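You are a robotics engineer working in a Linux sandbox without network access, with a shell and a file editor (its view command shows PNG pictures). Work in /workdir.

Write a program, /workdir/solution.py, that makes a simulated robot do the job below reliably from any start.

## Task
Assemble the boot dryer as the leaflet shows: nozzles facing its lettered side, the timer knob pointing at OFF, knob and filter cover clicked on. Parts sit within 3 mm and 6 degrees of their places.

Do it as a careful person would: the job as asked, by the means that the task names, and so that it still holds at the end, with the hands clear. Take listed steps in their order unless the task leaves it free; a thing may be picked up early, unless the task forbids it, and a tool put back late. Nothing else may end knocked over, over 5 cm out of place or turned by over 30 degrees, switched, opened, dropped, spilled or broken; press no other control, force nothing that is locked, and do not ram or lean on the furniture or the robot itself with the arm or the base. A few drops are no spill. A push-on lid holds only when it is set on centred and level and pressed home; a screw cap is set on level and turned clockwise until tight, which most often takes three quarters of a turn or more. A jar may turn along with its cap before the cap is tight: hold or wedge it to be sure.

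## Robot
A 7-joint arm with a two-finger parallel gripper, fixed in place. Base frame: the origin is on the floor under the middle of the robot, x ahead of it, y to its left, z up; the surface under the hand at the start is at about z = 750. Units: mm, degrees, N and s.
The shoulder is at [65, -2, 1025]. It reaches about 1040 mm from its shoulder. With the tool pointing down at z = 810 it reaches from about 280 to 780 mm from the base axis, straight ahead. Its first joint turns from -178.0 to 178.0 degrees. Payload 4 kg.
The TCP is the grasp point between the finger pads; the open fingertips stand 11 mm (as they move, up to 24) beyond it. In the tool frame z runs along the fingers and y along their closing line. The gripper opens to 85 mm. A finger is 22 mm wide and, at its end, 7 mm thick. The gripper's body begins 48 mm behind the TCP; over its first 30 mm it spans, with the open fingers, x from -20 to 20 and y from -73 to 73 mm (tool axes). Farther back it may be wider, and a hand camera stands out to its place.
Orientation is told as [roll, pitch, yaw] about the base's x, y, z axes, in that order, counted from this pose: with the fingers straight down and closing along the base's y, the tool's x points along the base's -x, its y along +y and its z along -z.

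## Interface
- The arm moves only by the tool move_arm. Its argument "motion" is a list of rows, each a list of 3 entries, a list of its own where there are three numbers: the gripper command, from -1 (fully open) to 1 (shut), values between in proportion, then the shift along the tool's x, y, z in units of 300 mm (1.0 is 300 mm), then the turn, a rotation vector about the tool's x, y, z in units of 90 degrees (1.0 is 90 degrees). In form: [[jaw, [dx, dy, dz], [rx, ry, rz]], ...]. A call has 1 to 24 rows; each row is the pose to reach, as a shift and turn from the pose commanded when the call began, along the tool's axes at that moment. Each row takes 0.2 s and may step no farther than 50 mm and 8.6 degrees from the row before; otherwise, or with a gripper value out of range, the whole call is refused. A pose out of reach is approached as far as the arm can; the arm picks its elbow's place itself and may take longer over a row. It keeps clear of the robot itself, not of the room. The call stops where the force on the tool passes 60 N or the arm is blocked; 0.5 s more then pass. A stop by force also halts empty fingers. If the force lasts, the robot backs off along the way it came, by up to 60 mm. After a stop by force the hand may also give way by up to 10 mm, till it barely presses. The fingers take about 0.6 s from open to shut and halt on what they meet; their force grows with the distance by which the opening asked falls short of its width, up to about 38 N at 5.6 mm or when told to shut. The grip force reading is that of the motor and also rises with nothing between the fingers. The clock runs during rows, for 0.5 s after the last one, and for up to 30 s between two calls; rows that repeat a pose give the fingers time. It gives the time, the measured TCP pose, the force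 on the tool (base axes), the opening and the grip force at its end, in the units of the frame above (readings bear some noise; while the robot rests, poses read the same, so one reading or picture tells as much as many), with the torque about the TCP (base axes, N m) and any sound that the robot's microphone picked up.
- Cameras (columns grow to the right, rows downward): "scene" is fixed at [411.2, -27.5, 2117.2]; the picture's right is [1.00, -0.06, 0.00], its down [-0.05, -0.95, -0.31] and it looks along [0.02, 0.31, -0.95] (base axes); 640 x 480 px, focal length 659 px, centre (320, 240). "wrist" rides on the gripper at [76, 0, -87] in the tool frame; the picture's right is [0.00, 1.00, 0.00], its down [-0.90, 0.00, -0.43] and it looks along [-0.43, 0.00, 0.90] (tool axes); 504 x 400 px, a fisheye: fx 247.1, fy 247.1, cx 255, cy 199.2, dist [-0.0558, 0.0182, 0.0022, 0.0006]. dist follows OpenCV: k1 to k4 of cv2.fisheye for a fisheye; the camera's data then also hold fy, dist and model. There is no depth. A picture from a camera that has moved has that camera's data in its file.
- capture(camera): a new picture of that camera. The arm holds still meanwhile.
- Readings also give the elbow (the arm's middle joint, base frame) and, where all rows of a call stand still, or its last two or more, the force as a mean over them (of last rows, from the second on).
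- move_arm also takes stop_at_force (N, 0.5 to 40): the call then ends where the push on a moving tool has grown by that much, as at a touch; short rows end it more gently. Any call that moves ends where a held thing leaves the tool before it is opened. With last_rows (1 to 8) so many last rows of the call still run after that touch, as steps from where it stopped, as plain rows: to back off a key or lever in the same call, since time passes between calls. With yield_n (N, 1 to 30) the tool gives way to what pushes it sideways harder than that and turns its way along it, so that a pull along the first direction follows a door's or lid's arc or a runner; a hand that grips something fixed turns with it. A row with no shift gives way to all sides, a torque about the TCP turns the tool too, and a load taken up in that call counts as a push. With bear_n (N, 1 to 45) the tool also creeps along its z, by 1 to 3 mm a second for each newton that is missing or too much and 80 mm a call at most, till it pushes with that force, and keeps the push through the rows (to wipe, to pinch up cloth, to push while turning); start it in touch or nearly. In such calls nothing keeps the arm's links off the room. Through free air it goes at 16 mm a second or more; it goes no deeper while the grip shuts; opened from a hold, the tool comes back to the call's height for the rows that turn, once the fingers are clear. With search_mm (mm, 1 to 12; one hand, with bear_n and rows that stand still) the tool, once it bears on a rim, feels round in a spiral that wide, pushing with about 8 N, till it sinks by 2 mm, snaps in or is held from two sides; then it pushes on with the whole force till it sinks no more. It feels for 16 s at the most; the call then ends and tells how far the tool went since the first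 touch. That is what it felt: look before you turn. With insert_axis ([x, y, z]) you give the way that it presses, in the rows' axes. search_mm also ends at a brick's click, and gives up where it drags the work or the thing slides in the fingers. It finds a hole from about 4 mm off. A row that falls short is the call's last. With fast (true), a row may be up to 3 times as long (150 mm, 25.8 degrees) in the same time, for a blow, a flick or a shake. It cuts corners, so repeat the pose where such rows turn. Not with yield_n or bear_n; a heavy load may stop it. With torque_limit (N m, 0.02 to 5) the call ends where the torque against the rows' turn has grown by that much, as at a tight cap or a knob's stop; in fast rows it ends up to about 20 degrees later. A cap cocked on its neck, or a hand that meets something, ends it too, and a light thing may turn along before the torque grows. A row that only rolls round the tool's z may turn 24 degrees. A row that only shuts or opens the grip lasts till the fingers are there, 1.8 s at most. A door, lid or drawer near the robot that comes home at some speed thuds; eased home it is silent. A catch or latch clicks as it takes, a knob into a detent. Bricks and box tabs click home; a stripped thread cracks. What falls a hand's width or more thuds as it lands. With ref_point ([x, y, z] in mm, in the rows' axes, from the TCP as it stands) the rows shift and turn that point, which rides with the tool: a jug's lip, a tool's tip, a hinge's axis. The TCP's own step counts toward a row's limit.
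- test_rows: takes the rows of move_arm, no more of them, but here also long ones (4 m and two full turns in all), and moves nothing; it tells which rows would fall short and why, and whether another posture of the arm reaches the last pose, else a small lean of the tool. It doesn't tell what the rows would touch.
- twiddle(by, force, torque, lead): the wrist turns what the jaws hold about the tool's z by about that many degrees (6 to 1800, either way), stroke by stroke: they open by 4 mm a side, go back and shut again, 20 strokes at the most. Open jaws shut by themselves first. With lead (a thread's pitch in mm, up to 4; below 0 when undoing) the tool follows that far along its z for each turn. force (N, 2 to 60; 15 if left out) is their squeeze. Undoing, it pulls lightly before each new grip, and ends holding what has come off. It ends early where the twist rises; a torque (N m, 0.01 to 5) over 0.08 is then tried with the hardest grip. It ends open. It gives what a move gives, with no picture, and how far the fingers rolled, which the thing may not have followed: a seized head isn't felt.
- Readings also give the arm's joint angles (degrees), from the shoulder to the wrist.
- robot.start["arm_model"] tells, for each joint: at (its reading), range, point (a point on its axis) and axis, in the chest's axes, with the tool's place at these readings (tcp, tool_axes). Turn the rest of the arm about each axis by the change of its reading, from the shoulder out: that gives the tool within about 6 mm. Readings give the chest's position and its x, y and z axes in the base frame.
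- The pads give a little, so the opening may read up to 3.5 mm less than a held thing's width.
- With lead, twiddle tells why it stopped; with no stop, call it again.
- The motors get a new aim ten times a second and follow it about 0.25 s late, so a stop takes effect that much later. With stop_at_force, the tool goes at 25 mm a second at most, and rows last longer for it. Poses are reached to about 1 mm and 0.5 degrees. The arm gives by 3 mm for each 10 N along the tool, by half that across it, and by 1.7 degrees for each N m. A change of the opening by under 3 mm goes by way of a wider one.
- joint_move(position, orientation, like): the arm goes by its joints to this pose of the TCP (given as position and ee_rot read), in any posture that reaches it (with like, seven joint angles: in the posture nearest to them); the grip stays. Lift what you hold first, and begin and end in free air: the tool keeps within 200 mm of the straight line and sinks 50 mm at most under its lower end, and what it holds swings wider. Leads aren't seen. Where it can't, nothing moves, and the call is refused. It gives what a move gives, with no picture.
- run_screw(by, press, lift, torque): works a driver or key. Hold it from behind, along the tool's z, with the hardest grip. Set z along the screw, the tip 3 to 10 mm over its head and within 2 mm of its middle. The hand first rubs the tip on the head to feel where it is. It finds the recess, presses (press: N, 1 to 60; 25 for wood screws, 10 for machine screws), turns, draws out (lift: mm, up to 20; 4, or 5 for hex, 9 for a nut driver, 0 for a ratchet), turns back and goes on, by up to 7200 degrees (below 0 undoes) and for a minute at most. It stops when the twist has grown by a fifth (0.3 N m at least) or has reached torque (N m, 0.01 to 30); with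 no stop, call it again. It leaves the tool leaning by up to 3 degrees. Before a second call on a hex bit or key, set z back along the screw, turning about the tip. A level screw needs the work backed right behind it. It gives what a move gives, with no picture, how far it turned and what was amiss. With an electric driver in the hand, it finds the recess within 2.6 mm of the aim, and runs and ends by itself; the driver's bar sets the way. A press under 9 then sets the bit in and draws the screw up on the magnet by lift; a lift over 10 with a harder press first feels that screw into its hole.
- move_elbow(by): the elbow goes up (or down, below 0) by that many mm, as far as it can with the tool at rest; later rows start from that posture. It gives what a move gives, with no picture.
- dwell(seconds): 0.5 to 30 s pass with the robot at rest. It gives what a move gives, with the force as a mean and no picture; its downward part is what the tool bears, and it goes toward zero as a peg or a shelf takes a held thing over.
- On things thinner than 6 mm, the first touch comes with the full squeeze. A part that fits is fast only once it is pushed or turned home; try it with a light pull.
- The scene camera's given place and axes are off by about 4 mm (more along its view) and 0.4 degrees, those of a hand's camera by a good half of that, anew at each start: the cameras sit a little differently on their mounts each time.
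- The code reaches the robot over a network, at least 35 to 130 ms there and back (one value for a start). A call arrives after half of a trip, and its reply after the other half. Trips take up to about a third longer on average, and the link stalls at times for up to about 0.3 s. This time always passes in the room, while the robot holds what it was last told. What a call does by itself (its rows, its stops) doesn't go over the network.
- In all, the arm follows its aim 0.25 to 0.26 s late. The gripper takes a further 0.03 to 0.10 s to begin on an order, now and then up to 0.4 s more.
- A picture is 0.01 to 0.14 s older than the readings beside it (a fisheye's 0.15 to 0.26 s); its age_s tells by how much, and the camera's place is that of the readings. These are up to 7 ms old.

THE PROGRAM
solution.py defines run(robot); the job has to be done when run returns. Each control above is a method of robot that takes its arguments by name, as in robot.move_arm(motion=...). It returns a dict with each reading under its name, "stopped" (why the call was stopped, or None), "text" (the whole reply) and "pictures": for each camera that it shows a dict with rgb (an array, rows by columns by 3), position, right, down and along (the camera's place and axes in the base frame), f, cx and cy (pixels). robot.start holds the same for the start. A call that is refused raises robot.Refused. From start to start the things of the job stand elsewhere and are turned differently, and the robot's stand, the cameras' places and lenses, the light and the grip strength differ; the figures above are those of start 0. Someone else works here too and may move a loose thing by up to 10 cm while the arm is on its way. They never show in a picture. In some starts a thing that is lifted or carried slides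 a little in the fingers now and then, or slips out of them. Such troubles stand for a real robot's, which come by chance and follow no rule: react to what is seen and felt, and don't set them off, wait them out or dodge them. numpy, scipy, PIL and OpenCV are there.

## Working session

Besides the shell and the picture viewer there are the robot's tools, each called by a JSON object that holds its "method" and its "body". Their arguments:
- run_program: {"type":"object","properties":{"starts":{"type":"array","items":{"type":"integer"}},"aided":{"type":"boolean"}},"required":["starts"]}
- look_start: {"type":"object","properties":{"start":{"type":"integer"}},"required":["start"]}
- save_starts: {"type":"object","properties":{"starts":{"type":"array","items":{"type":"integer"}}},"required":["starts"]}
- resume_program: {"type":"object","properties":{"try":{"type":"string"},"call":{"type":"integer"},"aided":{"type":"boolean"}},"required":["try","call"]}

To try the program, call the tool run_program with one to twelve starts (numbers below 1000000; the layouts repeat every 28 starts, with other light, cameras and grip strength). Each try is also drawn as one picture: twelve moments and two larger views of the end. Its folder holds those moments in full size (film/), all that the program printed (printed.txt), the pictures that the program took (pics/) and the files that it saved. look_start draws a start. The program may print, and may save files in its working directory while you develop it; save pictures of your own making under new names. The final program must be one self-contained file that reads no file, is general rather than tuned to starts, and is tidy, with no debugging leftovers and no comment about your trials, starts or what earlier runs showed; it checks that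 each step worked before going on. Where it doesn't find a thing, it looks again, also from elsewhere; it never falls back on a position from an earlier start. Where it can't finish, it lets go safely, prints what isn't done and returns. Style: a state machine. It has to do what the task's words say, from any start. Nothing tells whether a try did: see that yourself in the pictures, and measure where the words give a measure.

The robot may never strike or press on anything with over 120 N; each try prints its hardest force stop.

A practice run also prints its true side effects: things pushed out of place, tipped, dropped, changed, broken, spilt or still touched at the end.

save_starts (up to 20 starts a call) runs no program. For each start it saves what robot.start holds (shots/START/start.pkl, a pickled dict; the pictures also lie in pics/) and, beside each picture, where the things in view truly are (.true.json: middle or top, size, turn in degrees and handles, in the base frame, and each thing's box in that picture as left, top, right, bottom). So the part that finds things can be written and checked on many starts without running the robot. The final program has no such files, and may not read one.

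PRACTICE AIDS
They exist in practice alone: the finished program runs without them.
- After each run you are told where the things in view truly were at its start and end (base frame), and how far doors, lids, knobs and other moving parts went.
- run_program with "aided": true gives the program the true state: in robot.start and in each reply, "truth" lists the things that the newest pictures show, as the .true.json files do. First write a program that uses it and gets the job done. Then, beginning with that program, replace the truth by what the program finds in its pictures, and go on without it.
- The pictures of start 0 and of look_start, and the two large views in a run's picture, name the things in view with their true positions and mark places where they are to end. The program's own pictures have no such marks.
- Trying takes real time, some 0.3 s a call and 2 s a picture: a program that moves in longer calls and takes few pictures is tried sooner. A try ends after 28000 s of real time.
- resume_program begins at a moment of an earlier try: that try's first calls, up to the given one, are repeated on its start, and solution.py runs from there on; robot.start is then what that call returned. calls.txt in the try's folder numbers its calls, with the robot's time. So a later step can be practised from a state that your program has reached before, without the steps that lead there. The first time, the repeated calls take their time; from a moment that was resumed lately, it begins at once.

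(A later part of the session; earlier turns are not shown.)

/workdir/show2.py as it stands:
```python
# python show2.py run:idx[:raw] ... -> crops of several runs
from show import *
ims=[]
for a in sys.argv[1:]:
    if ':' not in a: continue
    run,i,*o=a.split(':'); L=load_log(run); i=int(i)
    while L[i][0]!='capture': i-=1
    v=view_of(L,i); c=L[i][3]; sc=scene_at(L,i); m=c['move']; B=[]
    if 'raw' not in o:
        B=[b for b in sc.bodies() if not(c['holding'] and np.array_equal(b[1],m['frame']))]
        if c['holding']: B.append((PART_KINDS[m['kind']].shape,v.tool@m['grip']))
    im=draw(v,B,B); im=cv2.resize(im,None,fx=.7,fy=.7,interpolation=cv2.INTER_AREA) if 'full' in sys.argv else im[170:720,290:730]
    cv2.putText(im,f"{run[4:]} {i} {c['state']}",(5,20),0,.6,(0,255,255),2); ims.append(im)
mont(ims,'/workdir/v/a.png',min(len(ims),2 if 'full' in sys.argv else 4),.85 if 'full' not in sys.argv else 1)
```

```bash
cd /workdir && cat src/60_arm.py src/45_find.py
```

```text
# ----------------------------------------------------------------------------
# The arm: what it reaches, and the calls that move it.
# ----------------------------------------------------------------------------

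CAMERA_OUTWARD = TOOL_DOWN @ yawed(180)
ROW_SHIFT, ROW_TURN, MOST_ROWS = 45.0, 8.0, 24
LEAST_RADIUS = 190.0    # of the wrist from the robot's column


class Reach:
    """The arm as shoulder, elbow and wrist, with the elbow up."""

    def __init__(self, start):
        model = start["arm_model"]
        points = np.array(model["point"], float)
        self.shoulder = np.array(start["chest position"]) + (*points[0, :2], points[1, 2])
        self.upper, self.fore = np.linalg.norm(points[[3, 5]] - points[[1, 3]], axis=1)
        self.hand = np.linalg.norm(model["tcp"] - points[5])
        self.longest = self.upper + self.fore - 6
        self.ranges = np.array(model["range"], float) + (3, -3)
        self.ranges[4:] = (-100, 100), (10, self.ranges[5, 1]), self.ranges[6] + (5, -5)

    def wrist(self, tool):
        return tool[..., :3, 3] - self.hand * tool[..., :3, 2]

    def postures(self, tools):
        """For a stack of tool poses: whether the arm can take them, its joint angles, and the elbow's place."""
        span = self.wrist(tools) - self.shoulder
        distance = np.linalg.norm(span, axis=1)
        length = np.clip(distance, self.upper - self.fore + 1, self.longest)
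        raised = np.arccos((self.upper ** 2 + length ** 2 - self.fore ** 2) / (2 * self.upper * length))
        bend = np.degrees(np.arccos((length ** 2 - self.upper ** 2 - self.fore ** 2) / (2 * self.upper * self.fore)))
        swing, pitch = heading(span), np.degrees(np.arccos(span[:, 2] / distance) - raised)
        upper_arm, forearm = (Rotation.from_euler("ZY", np.c_[swing, down], degrees=True) for down in (pitch, pitch + bend))
        hand = forearm.inv().as_matrix() @ tools[:, :3, :3]
        joints = np.c_[swing, pitch, 0 * swing, bend, -heading(hand[:, :, 2]), tilt_of(hand), heading(hand[:, 2])]
        possible = (length == distance) & (np.hypot(span[:, 0], span[:, 1]) > LEAST_RADIUS)
        possible &= np.all((joints >= self.ranges[:, 0]) & (joints <= self.ranges[:, 1]), 1)
        possible &= np.abs(joints[:, 4] + joints[:, 6]) < self.ranges[6, 1]
        return possible, joints, self.shoulder + upper_arm.apply(UP * self.upper)

    def posture(self, tool):
        return tuple(values[0] for values in self.postures(tool[None]))

    def attainable(self, tool):
        """A pose near this one that the arm can take: drawn in or out, and less twisted if need be."""
        polar = self.polar(tool)
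        easy = np.r_[polar[:3], 0, 25, polar[5] / 2]
        for values in np.linspace(polar, easy, 21):
            tool = self.from_polar(*values)
            span = self.wrist(tool) - self.shoulder
            radius = np.hypot(*span[:2])
            farthest = np.sqrt(max((self.longest - 1) ** 2 - span[2] ** 2, 0))
            tool = shifted(tool, np.r_[span[:2], 0] * (min(max(radius, LEAST_RADIUS + 10), farthest) / radius - 1))
            if self.posture(tool)[0]:
                break
        return tool

    def polar(self, tool):
        """Bearing, distance and height from the shoulder; lean (sideways, outward) and twist."""
        span = tool[:3, 3] - self.shoulder
        local = yawed(-heading(span)) @ tool[:3, :3]
        axis = unit(np.cross(-UP, local[:, 2])) * (180 - tilt_of(local))
        twist = heading(turn(-axis) @ local[:, 0])
        return np.array([heading(span), np.hypot(*span[:2]), tool[2, 3], axis[0], -axis[1], twist])

    def from_polar(self, bearing, distance, height, sideways=0.0, outward=0.0, twist=0.0):
        position = np.r_[self.shoulder[:2], height] + yawed(bearing) @ (distance, 0, 0)
        return pose(position, yawed(bearing) @ turn([sideways, -outward, 0]) @ yawed(twist) @ CAMERA_OUTWARD)

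    def arc(self, start, goal):
        """Poses on a way round the shoulder."""
        return [self.attainable(self.from_polar(*values)) for values in np.linspace(self.polar(start), self.polar(goal), 9)[1:]]

    def track(self, start, goal, step, via=()):
        """Level poses from start to goal, turning on the way so that the wrist never winds past its stop."""
        first, last = self.polar(start), self.polar(goal)
        corners = np.array([start[:3, 3], *via, goal[:3, 3]]) - self.shoulder
        run = np.r_[0, np.cumsum(flat_distance(corners[1:], corners[:-1]) + 1e-6)]
        bearing, _, _, sideways, outward, twist = last - first
        steps = int(max(run[-1] / step, np.linalg.norm([sideways, outward, bearing + twist]) / (ROW_TURN - 1))) + 1
        places = np.array([np.interp(np.linspace(0, run[-1], steps + 1), run, corners[:, k]) for k in (0, 1)]).T
        return np.array([self.from_polar(heading(place), np.hypot(*place), first[2], *lean)
                         for place, lean in zip(places, np.linspace(first[3:], last[3:], steps + 1))])


def straight(start, goal, step=ROW_SHIFT):
    """Evenly spaced poses after start, up to goal."""
    shift, angle = goal[:3, 3] - start[:3, 3], turn_vector(start[:3, :3].T @ goal[:3, :3])
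    steps = int(max(np.linalg.norm(shift) / step, np.linalg.norm(angle) / ROW_TURN)) + 1
    return [pose(start[:3, 3] + shift * k / steps, start[:3, :3] @ turn(angle * k / steps))
            for k in range(1, steps + 1)]


def backed_off(tool, distance):
    return shifted(tool, -distance * tool[..., :3, 2])


class Arm:
    """Moves the robot. Poses are in the frame in which the wrist camera's place is given."""

    def __init__(self, robot):
        self.robot, self.reading = robot, robot.start
        self.reach = Reach(robot.start)
        self.lens = np.zeros(7)
        self.offset = np.zeros(3)
        self.jaw = -1.0
        self.clicked = False

    @property
    def tool(self):
        rotation = Rotation.from_euler("xyz", self.reading["ee_rot"], degrees=True).as_matrix() @ TOOL_DOWN
        return pose(self.reading["position"] + self.offset, rotation)

    @property
    def opening(self):
        return self.reading["width"]

    @property
    def push(self):
        """The force with which the surroundings hold the tool up."""
        return self.reading["wrist_force"][2]

    @property
    def tangled(self):
        """Whether the joints have drifted far from the elbow-up posture."""
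        return np.abs(self.reach.posture(self.tool)[1] - self.reading["joint angles"]).max() > 60

    def look(self):
        view = View(self.robot.capture(camera="wrist")["pictures"]["wrist"], self.lens, self.opening)
        self.offset = view.tool[:3, 3] - self.reading["position"]
        return view

    def send(self, poses, **options):
        back = inverse(self.tool)
        rows = [[self.jaw, ((back @ p)[:3, 3] / 300).tolist(), (turn_vector(back @ p) / 90).tolist()] for p in poses]
        self.reading = self.robot.move_arm(motion=rows, **options)
        sounds = "".join(line for line in self.reading["text"].splitlines() if line.startswith("heard"))
        self.clicked |= "snap" in sounds or "click" in sounds
        return not self.reading["stopped"]

    def follow(self, path, step=ROW_SHIFT, **options):
        """Go through the poses and come to rest. False if the arm was stopped or fell short."""
        path = list(path)
        while path:
            rows = []
            while path and len(rows) < MOST_ROWS - 2:
                leg = straight(rows[-1] if rows else self.tool, path[0], step)
                room = MOST_ROWS - 2 - len(rows)
                rows += leg[:room]
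                if len(leg) <= room:
                    path.pop(0)
            if not self.send(rows + rows[-1:] * 2, **options):
                return False
            miss = inverse(self.tool) @ rows[-1]
            if np.linalg.norm(miss[:3, 3]) > 12 or np.linalg.norm(turn_vector(miss)) > 4:
                return False
        return True

    def settle(self, goal):
        """Go to a near pose, and correct until the tool is well within a millimetre of it."""
        for _ in range(3):
            if not self.follow([goal], 10, stop_at_force=8) or flat_distance(self.tool[:3, 3], goal[:3, 3]) < 0.8:
                break

    def feel_down(self, force, radius):
        """Bear down on a rim and feel round until the held thing sinks in."""
        self.send([self.tool] * 4, bear_n=force, search_mm=radius, insert_axis=(-self.tool[2, :3]).tolist())

    def push_down(self, distance, force, step=1.0):
        self.follow([shifted(self.tool, -distance * UP)], step, stop_at_force=max(force - max(self.push, 0), 2))

    def ease_off(self):
        """Rise until the tool hardly presses; the arm gives by 0.3 mm for each newton."""
        if self.push > 2:
            self.follow([shifted(self.tool, 0.3 * self.push * UP)])

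    def raise_elbow(self):
        possible, _, elbow = self.reach.posture(self.tool)
        sag = elbow[2] - self.reading["elbow"][2]
        if possible and sag > 30:
            self.reading = self.robot.move_elbow(by=float(sag))

    def mend_posture(self):
        """The elbow and the upper arm's roll drift in long moves. Only for use in free air."""
        self.raise_elbow()
        if abs(self.reading["joint angles"][2]) > 30:
            self.jump(self.tool)

    def set_opening(self, opening):
        """Takes effect with the next move."""
        self.jaw = float(np.clip(1 - 2 * opening / FULL_OPENING, -1, 1))

    def grip(self, opening, at=None):
        self.set_opening(opening)
        return self.send([self.tool if at is None else at] * 5)

    def jump(self, goal):
        """Go by the joints, into the elbow-up posture."""
        possible, joints, _ = self.reach.posture(goal)
        if not possible:
            return False
        angles = Rotation.from_matrix(goal[:3, :3] @ TOOL_DOWN).as_euler("xyz", degrees=True)
        try:
            self.reading = self.robot.joint_move(position=(goal[:3, 3] - self.offset).tolist(),
                                                 orientation=angles.tolist(), like=joints.tolist())
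        except self.robot.Refused:
            return False
        return not self.reading["stopped"]


# ----------------------------------------------------------------------------
# Finding things on the table.
# ----------------------------------------------------------------------------

CELL = 4.0
LEVEL = np.eye(4)


def darkness(rgb, cells):
    """How much darker each spot of a rectified picture is than its surroundings."""
    level = rgb.max(-1)
    around = cv2.morphologyEx(level, cv2.MORPH_CLOSE, cv2.getStructuringElement(cv2.MORPH_ELLIPSE, (cells, cells)))
    return 1 - level / (around + 1)


def peaks(score, points, least, apart, most):
    """The points at the highest local maxima of a score map."""
    top = (score >= cv2.dilate(score, np.ones((3, 3)))) & (score > least)
    found = []
    for point in points[top][np.argsort(-score[top])]:
        if all(flat_distance(point, other) > apart for other in found):
            found.append(point)
            if len(found) == most:
                break
    return found


def top_face(view, kind, frame):
    """The picture of a round part's top, the places of its pixels on the part, and which of them show it."""
    radius, _, height = kind.shape.corners.max(0)
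    patch, points = view.rectified(frame @ pose((0, 0, height)), radius, radius / 60)
    flat = apply(inverse(frame), points)[..., :2]
    seen = view.sees(points.reshape(-1, 3)).reshape(flat.shape[:2])
    return patch, flat, seen & (np.linalg.norm(flat, axis=-1) < 0.88 * radius)


def right_way_round(view, part):
    """The part's pose, reversed if it is the knob or the cover and the end in view calls for it."""
    if part.kind not in (KNOB, COVER):
        return part.frame
    facing = unit(view.eye - part.centre) @ part.frame[:3, 2]
    top_in_view, bottom_in_view = (part.frame, part.reversed) if facing > 0 else (part.reversed, part.frame)
    patch, flat, face = top_face(view, part.kind, top_in_view)
    if abs(facing) < 0.6 or face.mean() < 0.4:
        return part.frame
    if part.kind is KNOB:
        bore = np.linalg.norm(flat, axis=-1) < 2.5
        is_top = np.median(patch[bore][:, 0]) > 0.65 * np.median(patch[face][:, 0])
    else:
        is_top = np.mean(darkness(patch, 11)[face] > 0.12) > 0.12
    return top_in_view if is_top else bottom_in_view


def pointer_heading(view, frame):
    """The direction of the white line on the knob's top in the knob's frame, or None."""
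    patch, flat, face = top_face(view, KNOB, frame)
    if face.mean() < 0.3:
        return None
    white = np.where(face, patch[..., 1:].mean(-1) - np.median(patch[face][:, 1:]), 0)
    count, labels = cv2.connectedComponents((white > max(0.45 * white.max(), 15)).astype(np.uint8))
    line = labels == max(range(1, count), key=lambda label: white[labels == label].sum(), default=-1)
    if line.sum() < 20:
        return None
    middle = np.average(flat[line], 0, white[line])
    spreads, axes = np.linalg.eigh(np.cov(flat[line].T, aweights=white[line]))
    along = axes[:, 1] * np.sign(axes[:, 1] @ middle)
    if not (2 < spreads[1] ** 0.5 < 5.5 and spreads[1] > 3 * spreads[0] and along @ unit(middle) > 0.93):
        return None
    return heading(along)


class TableMap:
    """A square of the table as some views show it, at the height of a level plane."""

    def __init__(self, views, middle, half, height, others=()):
        self.patches, self.seen = [], []
        for view in views:
            patch, self.points = view.rectified(pose((*middle[:2], height)), half, CELL)
            coarse = self.points[::3, ::3]
            seen = view.sees(coarse.reshape(-1, 3), others).reshape(coarse.shape[:2]).astype(np.float32)
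            self.patches.append(patch)
            self.seen.append(cv2.resize(seen, patch.shape[:2]) > 0.9)
        self.times_seen = np.sum(self.seen, 0)

    def mean(self, measure, blur):
        total = sum(measure(patch) * seen for patch, seen in zip(self.patches, self.seen))
        return cv2.GaussianBlur(np.float32(total / (self.times_seen + 0.3)), (0, 0), blur / CELL)

    def bare(self):
        """Where some view shows nothing but the smooth, grey table top."""
        found = False
        for patch, seen in zip(self.patches, self.seen):
            level = patch.mean(-1)
            rough = cv2.morphologyEx(level, cv2.MORPH_GRADIENT, np.ones((3, 3))) > 0.16 * level
            found = found | seen & ~rough & (level > 100) & (np.linalg.norm(chroma(patch), axis=-1) < 0.1)
        return found


def scan(views, shape, starts, half, step, others=()):
    """The best match among the start poses, each slid over the table by up to half."""
    ticks = span(half, step)
    return max((best_of(views, (shape, start), slid_about(start, LEVEL, ticks, ticks, [0]), step, others)
                for start in starts), key=lambda match: match[1])


def turned_about(frame, point, angles):
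    return [nudged(frame, [0, 0, 0, 0, 0, angle], pose(point)) for angle in angles]


def find_base(views, floor):
    """The pose of the empty base, found by its five dark collars; or None."""
    collars = np.array([(*np.subtract(at, WELL), 0) for at in SOCKETS])
    angles = np.arange(0, 360, 3)
    guesses = []
    for view in views:
        table = TableMap([view], view.eye, 640, floor + 64)
        dark = table.mean(lambda patch: darkness(patch, 19), 8)
        for well in peaks(dark, table.points, 0.3, 30, 40):
            places = np.array([well + collars @ yawed(angle).T for angle in angles])
            scores = sample(dark, (places - table.points[0, 0])[..., :2] / CELL).min(1)
            rotation = yawed(angles[scores.argmax()])
            guesses.append((scores.max(), pose(np.r_[well[:2], floor] - rotation @ (*WELL, 0), rotation)))
    for _, frame in sorted(guesses, key=lambda guess: -guess[0])[:4]:
        frame = scan(views, BASE.shape, turned_about(frame, frame[:3, 3], span(4, 2)), 9, 3)[0]
        frame = fit(views, (BASE.shape, frame), frame, [5, 5, 3, 0, 0, 3])
        score, weight = quality(views, (BASE.shape, frame))
        if score > 0.45 and weight > 0.6:
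            return frame
    return None


def find_leaflet(views, base):
    """The pose of the leaflet, which stands near the base and roughly faces it; or None."""
    matches = []
    for angle in range(0, 360, 5):
        facing = pose(base[:3, 3], yawed(angle))
        start = facing @ pose((0, 270, 0))
        frames = slid_about(start, facing, span(180, 15), span(120, 10), [0])
        matches.append(best_of(views, (LEAFLET.shape, start), frames, 12))
    best, best_score = None, 0.3
    for frame, _ in sorted(matches, key=lambda match: -match[1])[:8]:
        frame = scan(views, LEAFLET.shape, turned_about(frame, frame[:3, 3], span(3, 1.5)), 12, 4)[0]
        frame = fit(views, (LEAFLET.shape, frame), frame, [5, 5, 0, 0, 0, 2])
        score = quality(views, (LEAFLET.shape, frame))[0]
        if score > best_score:
            best, best_score = frame, score
    return best


def refit(views, thing, others, slack=4.0):
    """The part's pose refined on the table, and how well the views confirm it."""
    if thing.kind is FILTER and thing.propped and thing.upright:    # black in a dark well, it has no outline
        return thing.frame, 0.0, 0.0
    spin = 8 if thing.kind is NOZZLE or tilt_of(thing.frame) % 180 > 1 else 0
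    freedom = [slack, slack, 1, 2, 2, spin] if thing.propped else [slack, slack, 0, 0, 0, spin]
    frame = fit(views, thing.body, pose(thing.centre), freedom, others)
    return frame, *quality(views, (thing.kind.shape, frame), others)


def rated(views, part, others):
    """A score for a supposed part, and the part with its pose refined. Plain resting poses are preferred."""
    frame, score, weight = refit(views, part, others)
    return score * weight / (weight + 0.2) - 0.04 * part.propped, Thing(part.kind, frame, part.propped)


def find_upright(views, kind, middle, half, floor, others):
    """Parts of a kind that stand in a square of the table, as (score, thing)."""
    def measure(patch):
        return likeness(patch, kind.colour) * (1 if np.ptp(kind.colour) else 2.5 * darkness(patch, 19))

    top, found = kind.shape.corners[:, 2].max(), []
    shares = (0.2, 0.6, 0.97) if top > 60 else (0.5,)
    tables = [TableMap(views, middle, half, floor + share * top, others) for share in shares]
    coloured = np.prod([table.mean(measure, 6) for table in tables], 0) ** (1 / len(tables))
    for place in peaks(coloured, tables[0].points, 0.25, 30, 12):
        near = sorted(views, key=lambda view: np.linalg.norm(view.eye - place))[:5]
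        starts = [resting_pose(kind, yawed(angle), place, floor) for angle in range(0, 360, 15 if kind is NOZZLE else 360)]
        frame, rough = scan(near, kind.shape, starts, 18, 3, others)
        if rough > 0.2:
            found.append(rated(near, Thing(kind, frame), others))
    return found


def find_dryer(views, dryer, others):
    """The pose of a dryer that has been moved some way from where it was; or None."""
    shape, before = dryer
    starts = [start for place in slid_about(before, LEVEL, span(120, 60), span(120, 60), [0])
              for start in turned_about(place, place[:3, 3], span(48, 6))]
    frame = scan(views, shape, starts, 30, 6, others)[0]
    frame = scan(views, shape, turned_about(frame, frame[:3, 3], span(4, 2)), 9, 3, others)[0]
    frame = fit(views, (shape, frame), frame, [5, 5, 0.3, 0, 0, 3], others)
    return frame if quality(views, (shape, frame), others)[0] > 0.45 else None


class GripGauge:
    """Tells how a part sits in the fingers, by comparison with a picture taken just after the grasp."""

    def __init__(self, view, part, grip):
        self.kind, self.pads = part.kind, pose((0, 0, tip_length(part.kind.width) - 12))
        view = view.of_held_part()
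        self.first_grip, self.bias = grip, np.eye(4)
        self.first_score, apparent = self.match(view, grip)
        if self.first_score > 0.45:
            self.bias = inverse(apparent) @ grip
        elif part.kind is NOZZLE or not part.upright:
            score, found = self.search(view, grip)
            if score > 0.45:
                self.first_grip, self.first_score = found, score
        self.first_score = max(self.first_score, 0.45)

    def match(self, view, start):
        slack = [3, 0.7, 3, 1.5, 1.5, 1.5] if self.kind is NOZZLE else [3, 0.4, 3, 0.7, 1.5, 0]
        frame = fit([view], (self.kind.shape, start), self.pads, slack)
        return quality([view], (self.kind.shape, frame))[0], frame

    def search(self, view, grip):
        """The best match if the part may have slid and swung between the pads, and a nozzle also rocked."""
        shape, ticks = self.kind.shape, span(6, 1.2)
        changes = [[x, 0, z, 0, angle, 0] for x, z, angle in itertools.product((-6, 6), (-6, 6, 18), span(24, 3))]
        if self.kind is NOZZLE:
            changes += [[0, 0, 0, *angles] for angles in itertools.product(span(12, 4), (-6, 0, 6), span(12, 4))]
        starts = (nudged(grip, change, self.pads) for change in changes)
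        rough = sorted((best_of([view], (shape, start), slid_about(start, self.pads, ticks, [0], ticks), 1.2)
                        for start in starts), key=lambda match: -match[1])
        doubt = 0.002 if shape.radius > 35 else 0.006      # per degree; a squat part's outline hardly shows a tilt
        matches = [self.match(view, frame) for frame in (grip, *(frame for frame, _ in rough[:12]))]
        return max(((score - doubt * np.linalg.norm(turn_vector(frame @ inverse(grip))), frame)
                    for score, frame in matches), key=lambda match: match[0])

    def score(self, view, grip):
        return quality([view.of_held_part()], (self.kind.shape, grip @ inverse(self.bias)))[0]

    def confirms(self, view, grip):
        return self.score(view, grip) > 0.7 * self.first_score

    def measure(self, view, grip):
        """The part's pose in the tool frame if it has clearly moved from grip, else None."""
        score, found = self.search(view.of_held_part(), grip @ inverse(self.bias))
        return found @ self.bias if score > 1.3 * self.score(view, grip) else None
```

```bash
cd /workdir && grep -h -B0 -E "lower +(s8|b8)" runs/01[5-9]_*/details.txt runs/02*/details.txt | cut -c1-140 | sed 's/^ *//' | head -120
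```

```text
#68 lower  b8 Fz1 went: [0.7, -0.9, -7.6] heard: snap stop 4: sank [-0.1  0.2  0.4]
--
#92 lower  b8 Fz1 went: [-1.2, -2.6, -11.5] heard: snap stop 4: sank [-0.2 -2.  -2.2]
--
#68 lower  b8 Fz2 went: [-0.7, 1.5, -7.4] heard: snap stop 4: sank [-0.4  1.2  1.5]
--
#175 lower  b8 Fz1 went: [-2.0, -1.5, -15.8] stop 4: sank [-0.5 -1.2  1.4]
--
#116 lower  b8 Fz0 went: [-2.0, 0.5, -11.2] heard: snap stop 4: sank [-1.5  1.5 -1.6]
--
#67 lower  b8 Fz-0 went: [-1.0, 0.0, -8.3] heard: snap stop 4: sank [-0.3 -0.   0.2]
--
#90 lower  b8 Fz0 went: [-0.7, -2.7, -11.3] heard: snap stop 4: sank [-0.3 -1.6 -2.1]
--
#90 lower  b8 Fz0 went: [-1.7, -0.5, -11.2] heard: snap stop 4: sank [-1.3 -0.6 -2.1]
--
#73 lower  b8 Fz2 went: [0.4, -0.8, -5.2] stop 4: sank [1.8 0.  2.3]
--
#123 lower  b8 Fz9 went: [-2.6, -0.2, -1.0] [-2.2  0.   2. ]
--
#87 lower  b8 Fz-1 went: [-0.1, -0.8, -8.0] heard: snap stop 4: sank [ 0.1 -0.1 -0.4]
--
#92 lower  b8 Fz1 went: [-1.1, -0.7, -8.6] heard: snap stop 4: sank [-0.2  0.4 -0.7]
--
#115 lower  b8 Fz1 went: [-0.9, 0.6, -10.8] heard: snap stop 4: sank [ 0.5  0.5 -0.5]
--
#158 lower  b8 Fz9 went: [-5.4, 0.9, -0.5] [-3.9  1.1 -0.1]
--
#51 lower  b8 Fz0 went: [-0.6, -0.7, -12.6] stop 4: sank [-1.2 -1.   6.2]
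--
#72 lower  b8 Fz2 went: [-0.7, -0.7, -5.6] stop 4: sank [ 0.7  0.4 -0.2]
--
#122 lower  b8 Fz9 went: [-3.2, -3.1, 0.6] [-2.3 -2.6  0.7]
--
#67 lower  b8 Fz0 went: [0.4, -1.0, -7.9] heard: snap stop 4: sank [-0.4 -0.1 -0.2]
--
#109 lower  b8 Fz9 went: [-3.2, -3.0, 0.6] [-3.  -2.8  0.9]
--
#248 lower  b8 Fz1 went: [-2.1, 2.7, -13.9] stop 4: sank [-2.3  2.8  3.1]
--
#253 lower  b8 Fz1 went: [-5.0, 2.9, -15.1] stop 4: sank [-3.4  3.2  2.1]
--
#71 lower  b8 Fz0 went: [0.8, -0.2, -0.8] heard: snap stop 4: sank [ 0.3 -0.2 -0.7]
--
#93 lower  b8 Fz0 went: [0.8, -0.3, -10.3] heard: snap stop 4: sank [ 0.8 -0.1 -0.6]
--
#72 lower  b8 Fz1 went: [0.9, -0.2, -8.3] heard: snap stop 4: sank [ 0.2  0.1 -0.4]
--
#68 lower  b8 Fz0 went: [0.4, 0.4, -0.8] heard: snap stop 4: sank [ 0.3  0.1 -0.4]
--
#61 lower  b8 Fz7 went: [0.3, -1.1, 0.2] [ 0.6 -1.   4.6]
--
#124 lower  s8 Fz1 stop 9: touch [ 0.9 -0.3 21.8]
#125 lower  b8 Fz9 went: [1.0, -0.2, -2.8] [ 2.1 -0.1 19.2]
--
#147 lower  s8 Fz1 stop 8: touch [-0.2  1.2 18.4]
#148 lower  b8 Fz0 went: [0.0, 0.7, -1.0] stop 4: sank [-0.2  1.8 17.5]
--
#159 lower  b8 Fz2 went: [0.0, 0.8, -0.8] stop 4: sank [-0.8  1.9 17.7]
--
#222 lower  b8 Fz8 went: [0.0, -1.8, 0.1] [ 0.6 -2.   9. ]
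--
#262 lower  s8 Fz1 heard: snap [ 0.1  0.4 -0.9]
--
#46 lower  s8 Fz2 stop 7: touch [ 0.4 -0.   5.2]
#47 lower  b8 Fz6 went: [-4.6, 1.8, 0.0] [-4.2  1.9  5.2]
--
#65 lower  b8 Fz0 went: [-3.2, 1.9, -8.0] heard: snap stop 4: sank [-3.7  1.6 -0. ]
--
#44 lower  s8 Fz0 stop 7: touch [-0.1  0.2  4.7]
#45 lower  b8 Fz9 went: [-0.1, -0.9, 0.2] [ 0.1 -0.2  4.8]
--
#195 lower  b8 Fz1 went: [-0.5, -6.7, -6.1] stop 4: sank [-0.5 -5.5  9.3]
--
#206 lower  b8 Fz1 went: [-1.1, -4.4, -17.6] stop 4: sank [-0.3 -5.4 -3. ]
--
#51 lower  b8 Fz8 went: [-1.5, -1.9, 0.3] [-0.9 -1.8  6. ]
--
#294 lower  b8 Fz2 went: [1.0, 0.1, -15.6] stop 4: sank [ 1.4 -0.8 -1.7]
--
#46 lower  s8 Fz1 stop 6: touch [0.3 0.8 4.5]
#47 lower  b8 Fz11 went: [-0.3, -2.0, 0.1] [-0.  -1.   4.4]
--
#86 lower  s8 Fz5 heard: snap [ 0.9 -0.5 -0.4]
--
#45 lower  b8 Fz8 went: [-0.5, -1.2, 0.0] [-0.4 -0.7  5.4]
--
#58 lower  s8 Fz0 stop 7: touch [-0.1 -0.5  4.5]
#59 lower  b8 Fz8 went: [-0.5, 0.4, -0.1] [-0.7 -0.1  4.2]
--
#49 lower  b8 Fz6 went: [-0.6, -1.2, 0.2] [-0.7 -0.8  5.3]
--
#107 lower  s8 Fz-1 stop 9: touch [1.1 1.5 5.1]
#108 lower  b8 Fz-0 went: [-1.2, -1.0, -6.2] heard: snap stop 4: sank [ 0.1  0.6 -1.5]
--
#50 lower  s8 Fz2 stop 7: touch [ 1.1  1.4 21. ]
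#51 lower  b8 Fz0 went: [-1.8, -1.9, -18.9] stop 4: sank [-0.5 -0.4  2.1]
--
#53 lower  s8 Fz-1 stops so far: 1 [-0.4  0.6 27.7]
--
#68 lower  s8 Fz0 stops so far: 1 [-1.   1.  26.8]
#69 lower  s8 Fz-0 stops so far: 1 [ 0.5 -0.7 25.6]
#70 lower  s8 Fz-0 stops so far: 1 [-0.1 -0.4 26.6]
--
#72 lower  s8 Fz1 stops so far: 1 stop 7: touch [-0.7  1.4  8.1]
#73 lower  b8 Fz1 went: [0.6, -1.2, -8.4] heard: snap stops so far: 1 stop 4: sank [-0.2  0.3 -0.4]
--
#93 lower  s8 Fz-0 stops so far: 1 [-0.8 -0.3 19.3]
#94 lower  s8 Fz0 stops so far: 1 [ 0.3 -1.1 19.6]
#95 lower  s8 Fz0 stops so far: 1 [-0.1  0.2 18.5]
--
#409 lower  s8 Fz-1 stops so far: 1 [-0.5 -0.2 22. ]
--
#558 lower  s8 Fz0 stops so far: 1 [0.4 0.4 5. ]
--
#575 lower  s8 Fz-0 stops so far: 1 [ 0.8 -0.2 20.9]
#576 lower  s8 Fz0 stops so far: 1 [ 0.7  0.5 22.6]
#577 lower  s8 Fz-0 stops so far: 1 [-0.8  0.1 21.5]
--
#1501 lower  s8 Fz-1 stops so far: 2 [-1.2  0.7  5.4]
```

```bash
cd /workdir && cat src/30_kit.py; python show2.py 024_start31:484:raw 024_start31:484 024_start31:506 024_start31:512 full
```

```text
# ----------------------------------------------------------------------------
# The kit. Every part has its origin under its axis; nozzle mouths, the knob's
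# pointer and the base's lettered side all face -y.
# ----------------------------------------------------------------------------

GREY, TEAL, ORANGE = (115, 115, 115), (45, 100, 100), (215, 85, 30)
BLACK, BLUE, RED = (40, 40, 40), (45, 75, 150), (150, 45, 45)
COLLAR, PAPER = (70, 70, 70), (235, 235, 235)
DECK_HEIGHT = 52.0
DECK_HALF = np.array([115.0, 75.0])
SOCKETS = [(-80, -43), (80, -43), (-80, 43), (80, 43)]
WELL, SHAFT = (0, 36), (0, -40)
UPRIGHT, ON_SIDE, INVERTED = np.eye(3), turn([90, 0, 0]), turn([180, 0, 0])


def spigot(colour):
    shade = tuple(value // 2 for value in colour)
    return lathe([(12.8, 17, HOLE), (12.8, 0, colour), (13.5, 0, colour), (14.8, 2, colour), (14.8, 16, shade),
                  (19, 16, colour)])


def tube_shape(height, colour):
    top = [(19, height - 0.4, colour), (15.3, height - 0.4, HOLE), (15.3, 17, HOLE), (12.8, 17, HOLE)]
    return Shape(spigot(colour) + lathe(top))


def puck_shape(radius, height, colour):
    return Shape(lathe([(0, 0, colour), (radius, 0, colour), (radius, height - 0.8, colour),
                        (radius - 0.8, height, colour), (0, height, colour)]))


def nozzle_shape():
    sections = [(0, 36.4, 0, 19, 19), (2.2, 50, 22, 19.5, 17.6), (12, 64.2, 48, 20.7, 14.4),
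                (27.2, 73.9, 56, 20.8, 9.8), (35.6, 76.9, 70, 19.2, 8.2)]
    mouth = [(35.6, 76.9, 70, 17.2, 6.2), (35.6, 76.9, 70, 0, 0)]
    return Shape(lathe([(0, 17, HOLE)]) + spigot(ORANGE) + [(oval(*s), ORANGE) for s in sections]
                 + [(oval(*s), HOLE) for s in mouth])


def base_shape():
    def collar(outer, inner, top, at):
        return lathe([(0, DECK_HEIGHT, COLLAR), (outer, DECK_HEIGHT, COLLAR), (outer, top, COLLAR),
                      (inner, top, HOLE), (inner, DECK_HEIGHT, HOLE), (0, DECK_HEIGHT, HOLE)], at)

    shaft = lathe([(0, DECK_HEIGHT, None), (3, DECK_HEIGHT, None), (3, 66, None), (0, 66, None)], SHAFT, 6)
    return Shape(block((*-DECK_HALF, 0), (*DECK_HALF, DECK_HEIGHT - 0.2)), shaft,
                 collar(25, 21, 73, WELL), *(collar(21, 15.8, 69, at) for at in SOCKETS))


def leaflet_shape():
    def level(half, y, z, depth):
        return np.array([[-half, y, z], [half, y, z], [half, y + depth, z], [-half, y + depth, z]], float), PAPER

    sheet = [level(0, -96, 0, 0), level(210, -96, 0, 2), level(210, 52, 265, 2), level(0, 52, 265, 0)]
    return Shape(sheet, block((-130, 15, 0), (130, 96, 150)))


@dataclass(frozen=True)
class Hold:
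    """A point of a part that the pads can take between them."""
    height: float
    overshoot: float            # how far the fingertips go past it
    ahead: float = 0.0
    tilt: float = 0.0           # of the part's cross-section there
    round: bool = True          # if not, the pads must be on the part's left and right


@dataclass(frozen=True, eq=False)
class Kind:
    name: str
    shape: Shape
    colour: tuple = None
    width: float = 0.0          # between the pads
    holds: tuple = ()           # the best first
    makeshifts: tuple = ()      # shallow holds, to get it out of a tight place
    rests: tuple = (UPRIGHT, ON_SIDE, INVERTED)     # its ways to lie on a level surface
    directed: bool = False      # its turn about the vertical matters
    clicks: bool = False


# The directions in a fallen nozzle that may point up: on a side, on its back, or on its mouth.
NOZZLE_RESTS = [(1, -0.1, 0), (-1, -0.1, 0), (0.5, -0.85, -0.2), (-0.5, -0.85, -0.2), (0, -0.97, -0.25),
                (0.4, -0.7, -0.6), (-0.4, -0.7, -0.6), (0, -0.74, -0.67), (0, 0.94, 0.33)]


def shallow(*heights):
    return tuple(Hold(height, 4) for height in heights)


FILTER = Kind("odour filter", puck_shape(20, 34, BLACK), BLACK, 40, (Hold(26, 9), Hold(26, 4), Hold(17, 5)),
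              shallow(29, 17, 5), (UPRIGHT, ON_SIDE))
COVER = Kind("filter cover", puck_shape(28.5, 24, BLUE), BLUE, 57, (Hold(14, 9), Hold(17, 7), Hold(7, 7)),
             shallow(20, 12, 4), clicks=True)
KNOB = Kind("timer knob", puck_shape(15.7, 18, RED), RED, 32, (Hold(11, 7), Hold(15, 6), Hold(3, 6)),
            shallow(14, 9, 4), directed=True, clicks=True)
TUBE = Kind("air tube", tube_shape(96, GREY), GREY, 38, (Hold(76, 15), Hold(62, 9), Hold(32, 9)),
            shallow(88, 72, 56, 40, 24))
EXTENSION = Kind("extension tube", tube_shape(66, TEAL), TEAL, 38, (Hold(47, 15), Hold(44, 8), Hold(28, 8)),
                 shallow(58, 41, 24))
NOZZLE = Kind("nozzle", nozzle_shape(), ORANGE, 40,
              (Hold(48, 16, 2, round=False), Hold(60, 14, 10, round=False), Hold(29, 6), Hold(50, 8, 2.2, 22)),
              (*shallow(24, 36), Hold(50, 4, 2.2, 22), Hold(64, 5, 12, round=False), Hold(72, 6, 24, round=False)),
              (UPRIGHT, *map(tipped, NOZZLE_RESTS)), directed=True)
BASE = Kind("base", base_shape())
LEAFLET = Kind("leaflet", leaflet_shape())
WELL_RIM = Shape(lathe([(25, 73, COLLAR), (21, 73, HOLE), (21, DECK_HEIGHT, HOLE)], WELL))


@dataclass(frozen=True, eq=False)
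class Seat:
    kind: Kind
    at: tuple
    height: float   # of the seated part's underside
    depth: float    # how far it slides in after it meets the rim
    hover: float    # how far above its place it can be moved sideways

    @property
    def frame(self):
        return pose((*self.at, self.height))


# The leaflet's steps in their order; seats within one step may be filled in any order.
STEPS = [
    [Seat(FILTER, WELL, 52, 22, 28)],
    [Seat(COVER, WELL, 66, 8, 26)],
    [Seat(KNOB, SHAFT, 53, 13, 19)],
    [Seat(TUBE, at, 54, 16, 22) for at in SOCKETS],
    [Seat(EXTENSION, at, 134, 16, 22) for at in SOCKETS[2:]],
    [Seat(NOZZLE, at, 134, 16, 22) for at in SOCKETS[:2]],
    [Seat(NOZZLE, at, 184, 16, 22) for at in SOCKETS[2:]],
]
SEATS = [seat for step in STEPS for seat in step]
PART_KINDS = (FILTER, COVER, KNOB, TUBE, EXTENSION, NOZZLE)


@dataclass(eq=False)
class Thing:
    kind: Kind
    frame: np.ndarray
    propped: bool = False       # it does not lie freely on the table
    parked: bool = False        # the hand has laid it in a free place

    @property
    def centre(self):
        return apply(self.frame, self.kind.shape.centre)

    @property
    def upright(self):
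        return tilt_of(self.frame) < 10

    @property
    def ready(self):
        """Whether it may go straight to its seat; parts that are pressed on are first stood upright."""
        return self.upright or not self.kind.clicks

    @property
    def reversed(self):
        """The pose of a round part turned end over end about the middle of its barrel."""
        corners = self.kind.shape.corners
        barrel = corners[corners[:, 0] > corners[:, 0].max() - 1, 2]
        return self.frame @ pose((0, 0, barrel.min() + barrel.max()), INVERTED)

    @property
    def body(self):
        return self.kind.shape, self.frame


@lru_cache(maxsize=4)
def dryer_shape(seats):
    """The base with the parts of these seats on it."""
    return Shape(*BASE.shape.lofts, *(loft for seat in seats for loft in seat.kind.shape.moved_lofts(seat.frame)))


def resting_pose(kind, rotation, place, floor):
    """The part so turned, with its middle over place and its lowest point on the floor."""
    origin = np.r_[place[:2], 0] - rotation @ kind.shape.centre
    origin[2] = floor - (kind.shape.corners @ rotation[2]).min()
    return pose(origin, rotation)


# ----------------------------------------------------------------------------
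# The hand, as boxes in the tool frame.
# ----------------------------------------------------------------------------

FULL_OPENING = 85.0
CAMERA_IN_TOOL = pose((75.7, 0, -86.6), turn([0, -25.47, 0]) @ yawed(90))


def tip_length(opening):
    """How far the fingertips stand beyond the TCP; they swing on 57 mm links."""
    return np.sqrt(57.15 ** 2 - (opening / 2 - 5) ** 2) - 32.1


def finger_boxes(opening):
    y, tip = opening / 2, tip_length(opening)
    right = [((-11, y, tip - 7), (11, y + 7.5, tip)),
             ((-11, y, tip - 39), (11, y + 13.5, tip - 6)),
             ((-16, y - 2, tip - 52), (16, y + 31, tip - 38)),
             ((-19, max(y - 14, 0), -50), (19, min(y + 44, 75), tip - 50))]
    left = [((x0, -y1, z0), (x1, -y0, z1)) for (x0, y0, z0), (x1, y1, z1) in right]
    return right + left + [((-20, -75, -100), (20, 75, -48)), ((-32, -42, -102), (32, 42, -78))]


HOUSING_BOXES = [((60, -14, -114), (98, 14, -80)), ((35, -10, -125), (70, 10, -98)),
                 ((35, -46, -168), (78, 46, -133)), ((-55, -18, -119), (-30, 18, -80)),
                 ((-39, -39, -135), (39, 39, -98)), ((-45, -45, -360), (45, 45, -135))]


@lru_cache(maxsize=32)
def hand_shape(opening):
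    """What of the hand can hide things from the camera."""
    def level(z, inner, outer):
        return np.array([[-19, inner, z], [19, inner, z], [19, outer, z], [-19, outer, z]], float), None

    y, tip, boxes = opening / 2, tip_length(opening), finger_boxes(opening)
    link = [level(-52, 11, 11), level(-52, 11, 75), level(tip - 38, y + 1, y + 33), level(tip - 38, y + 1, y + 1)]
    other_link = [(points * (-1, -1, 1), None) for points, _ in link]
    return Shape(link, other_link, block((-15, -75, -100), (15, 75, -48)), *(block(*boxes[k]) for k in (0, 1, 4, 5)))
```

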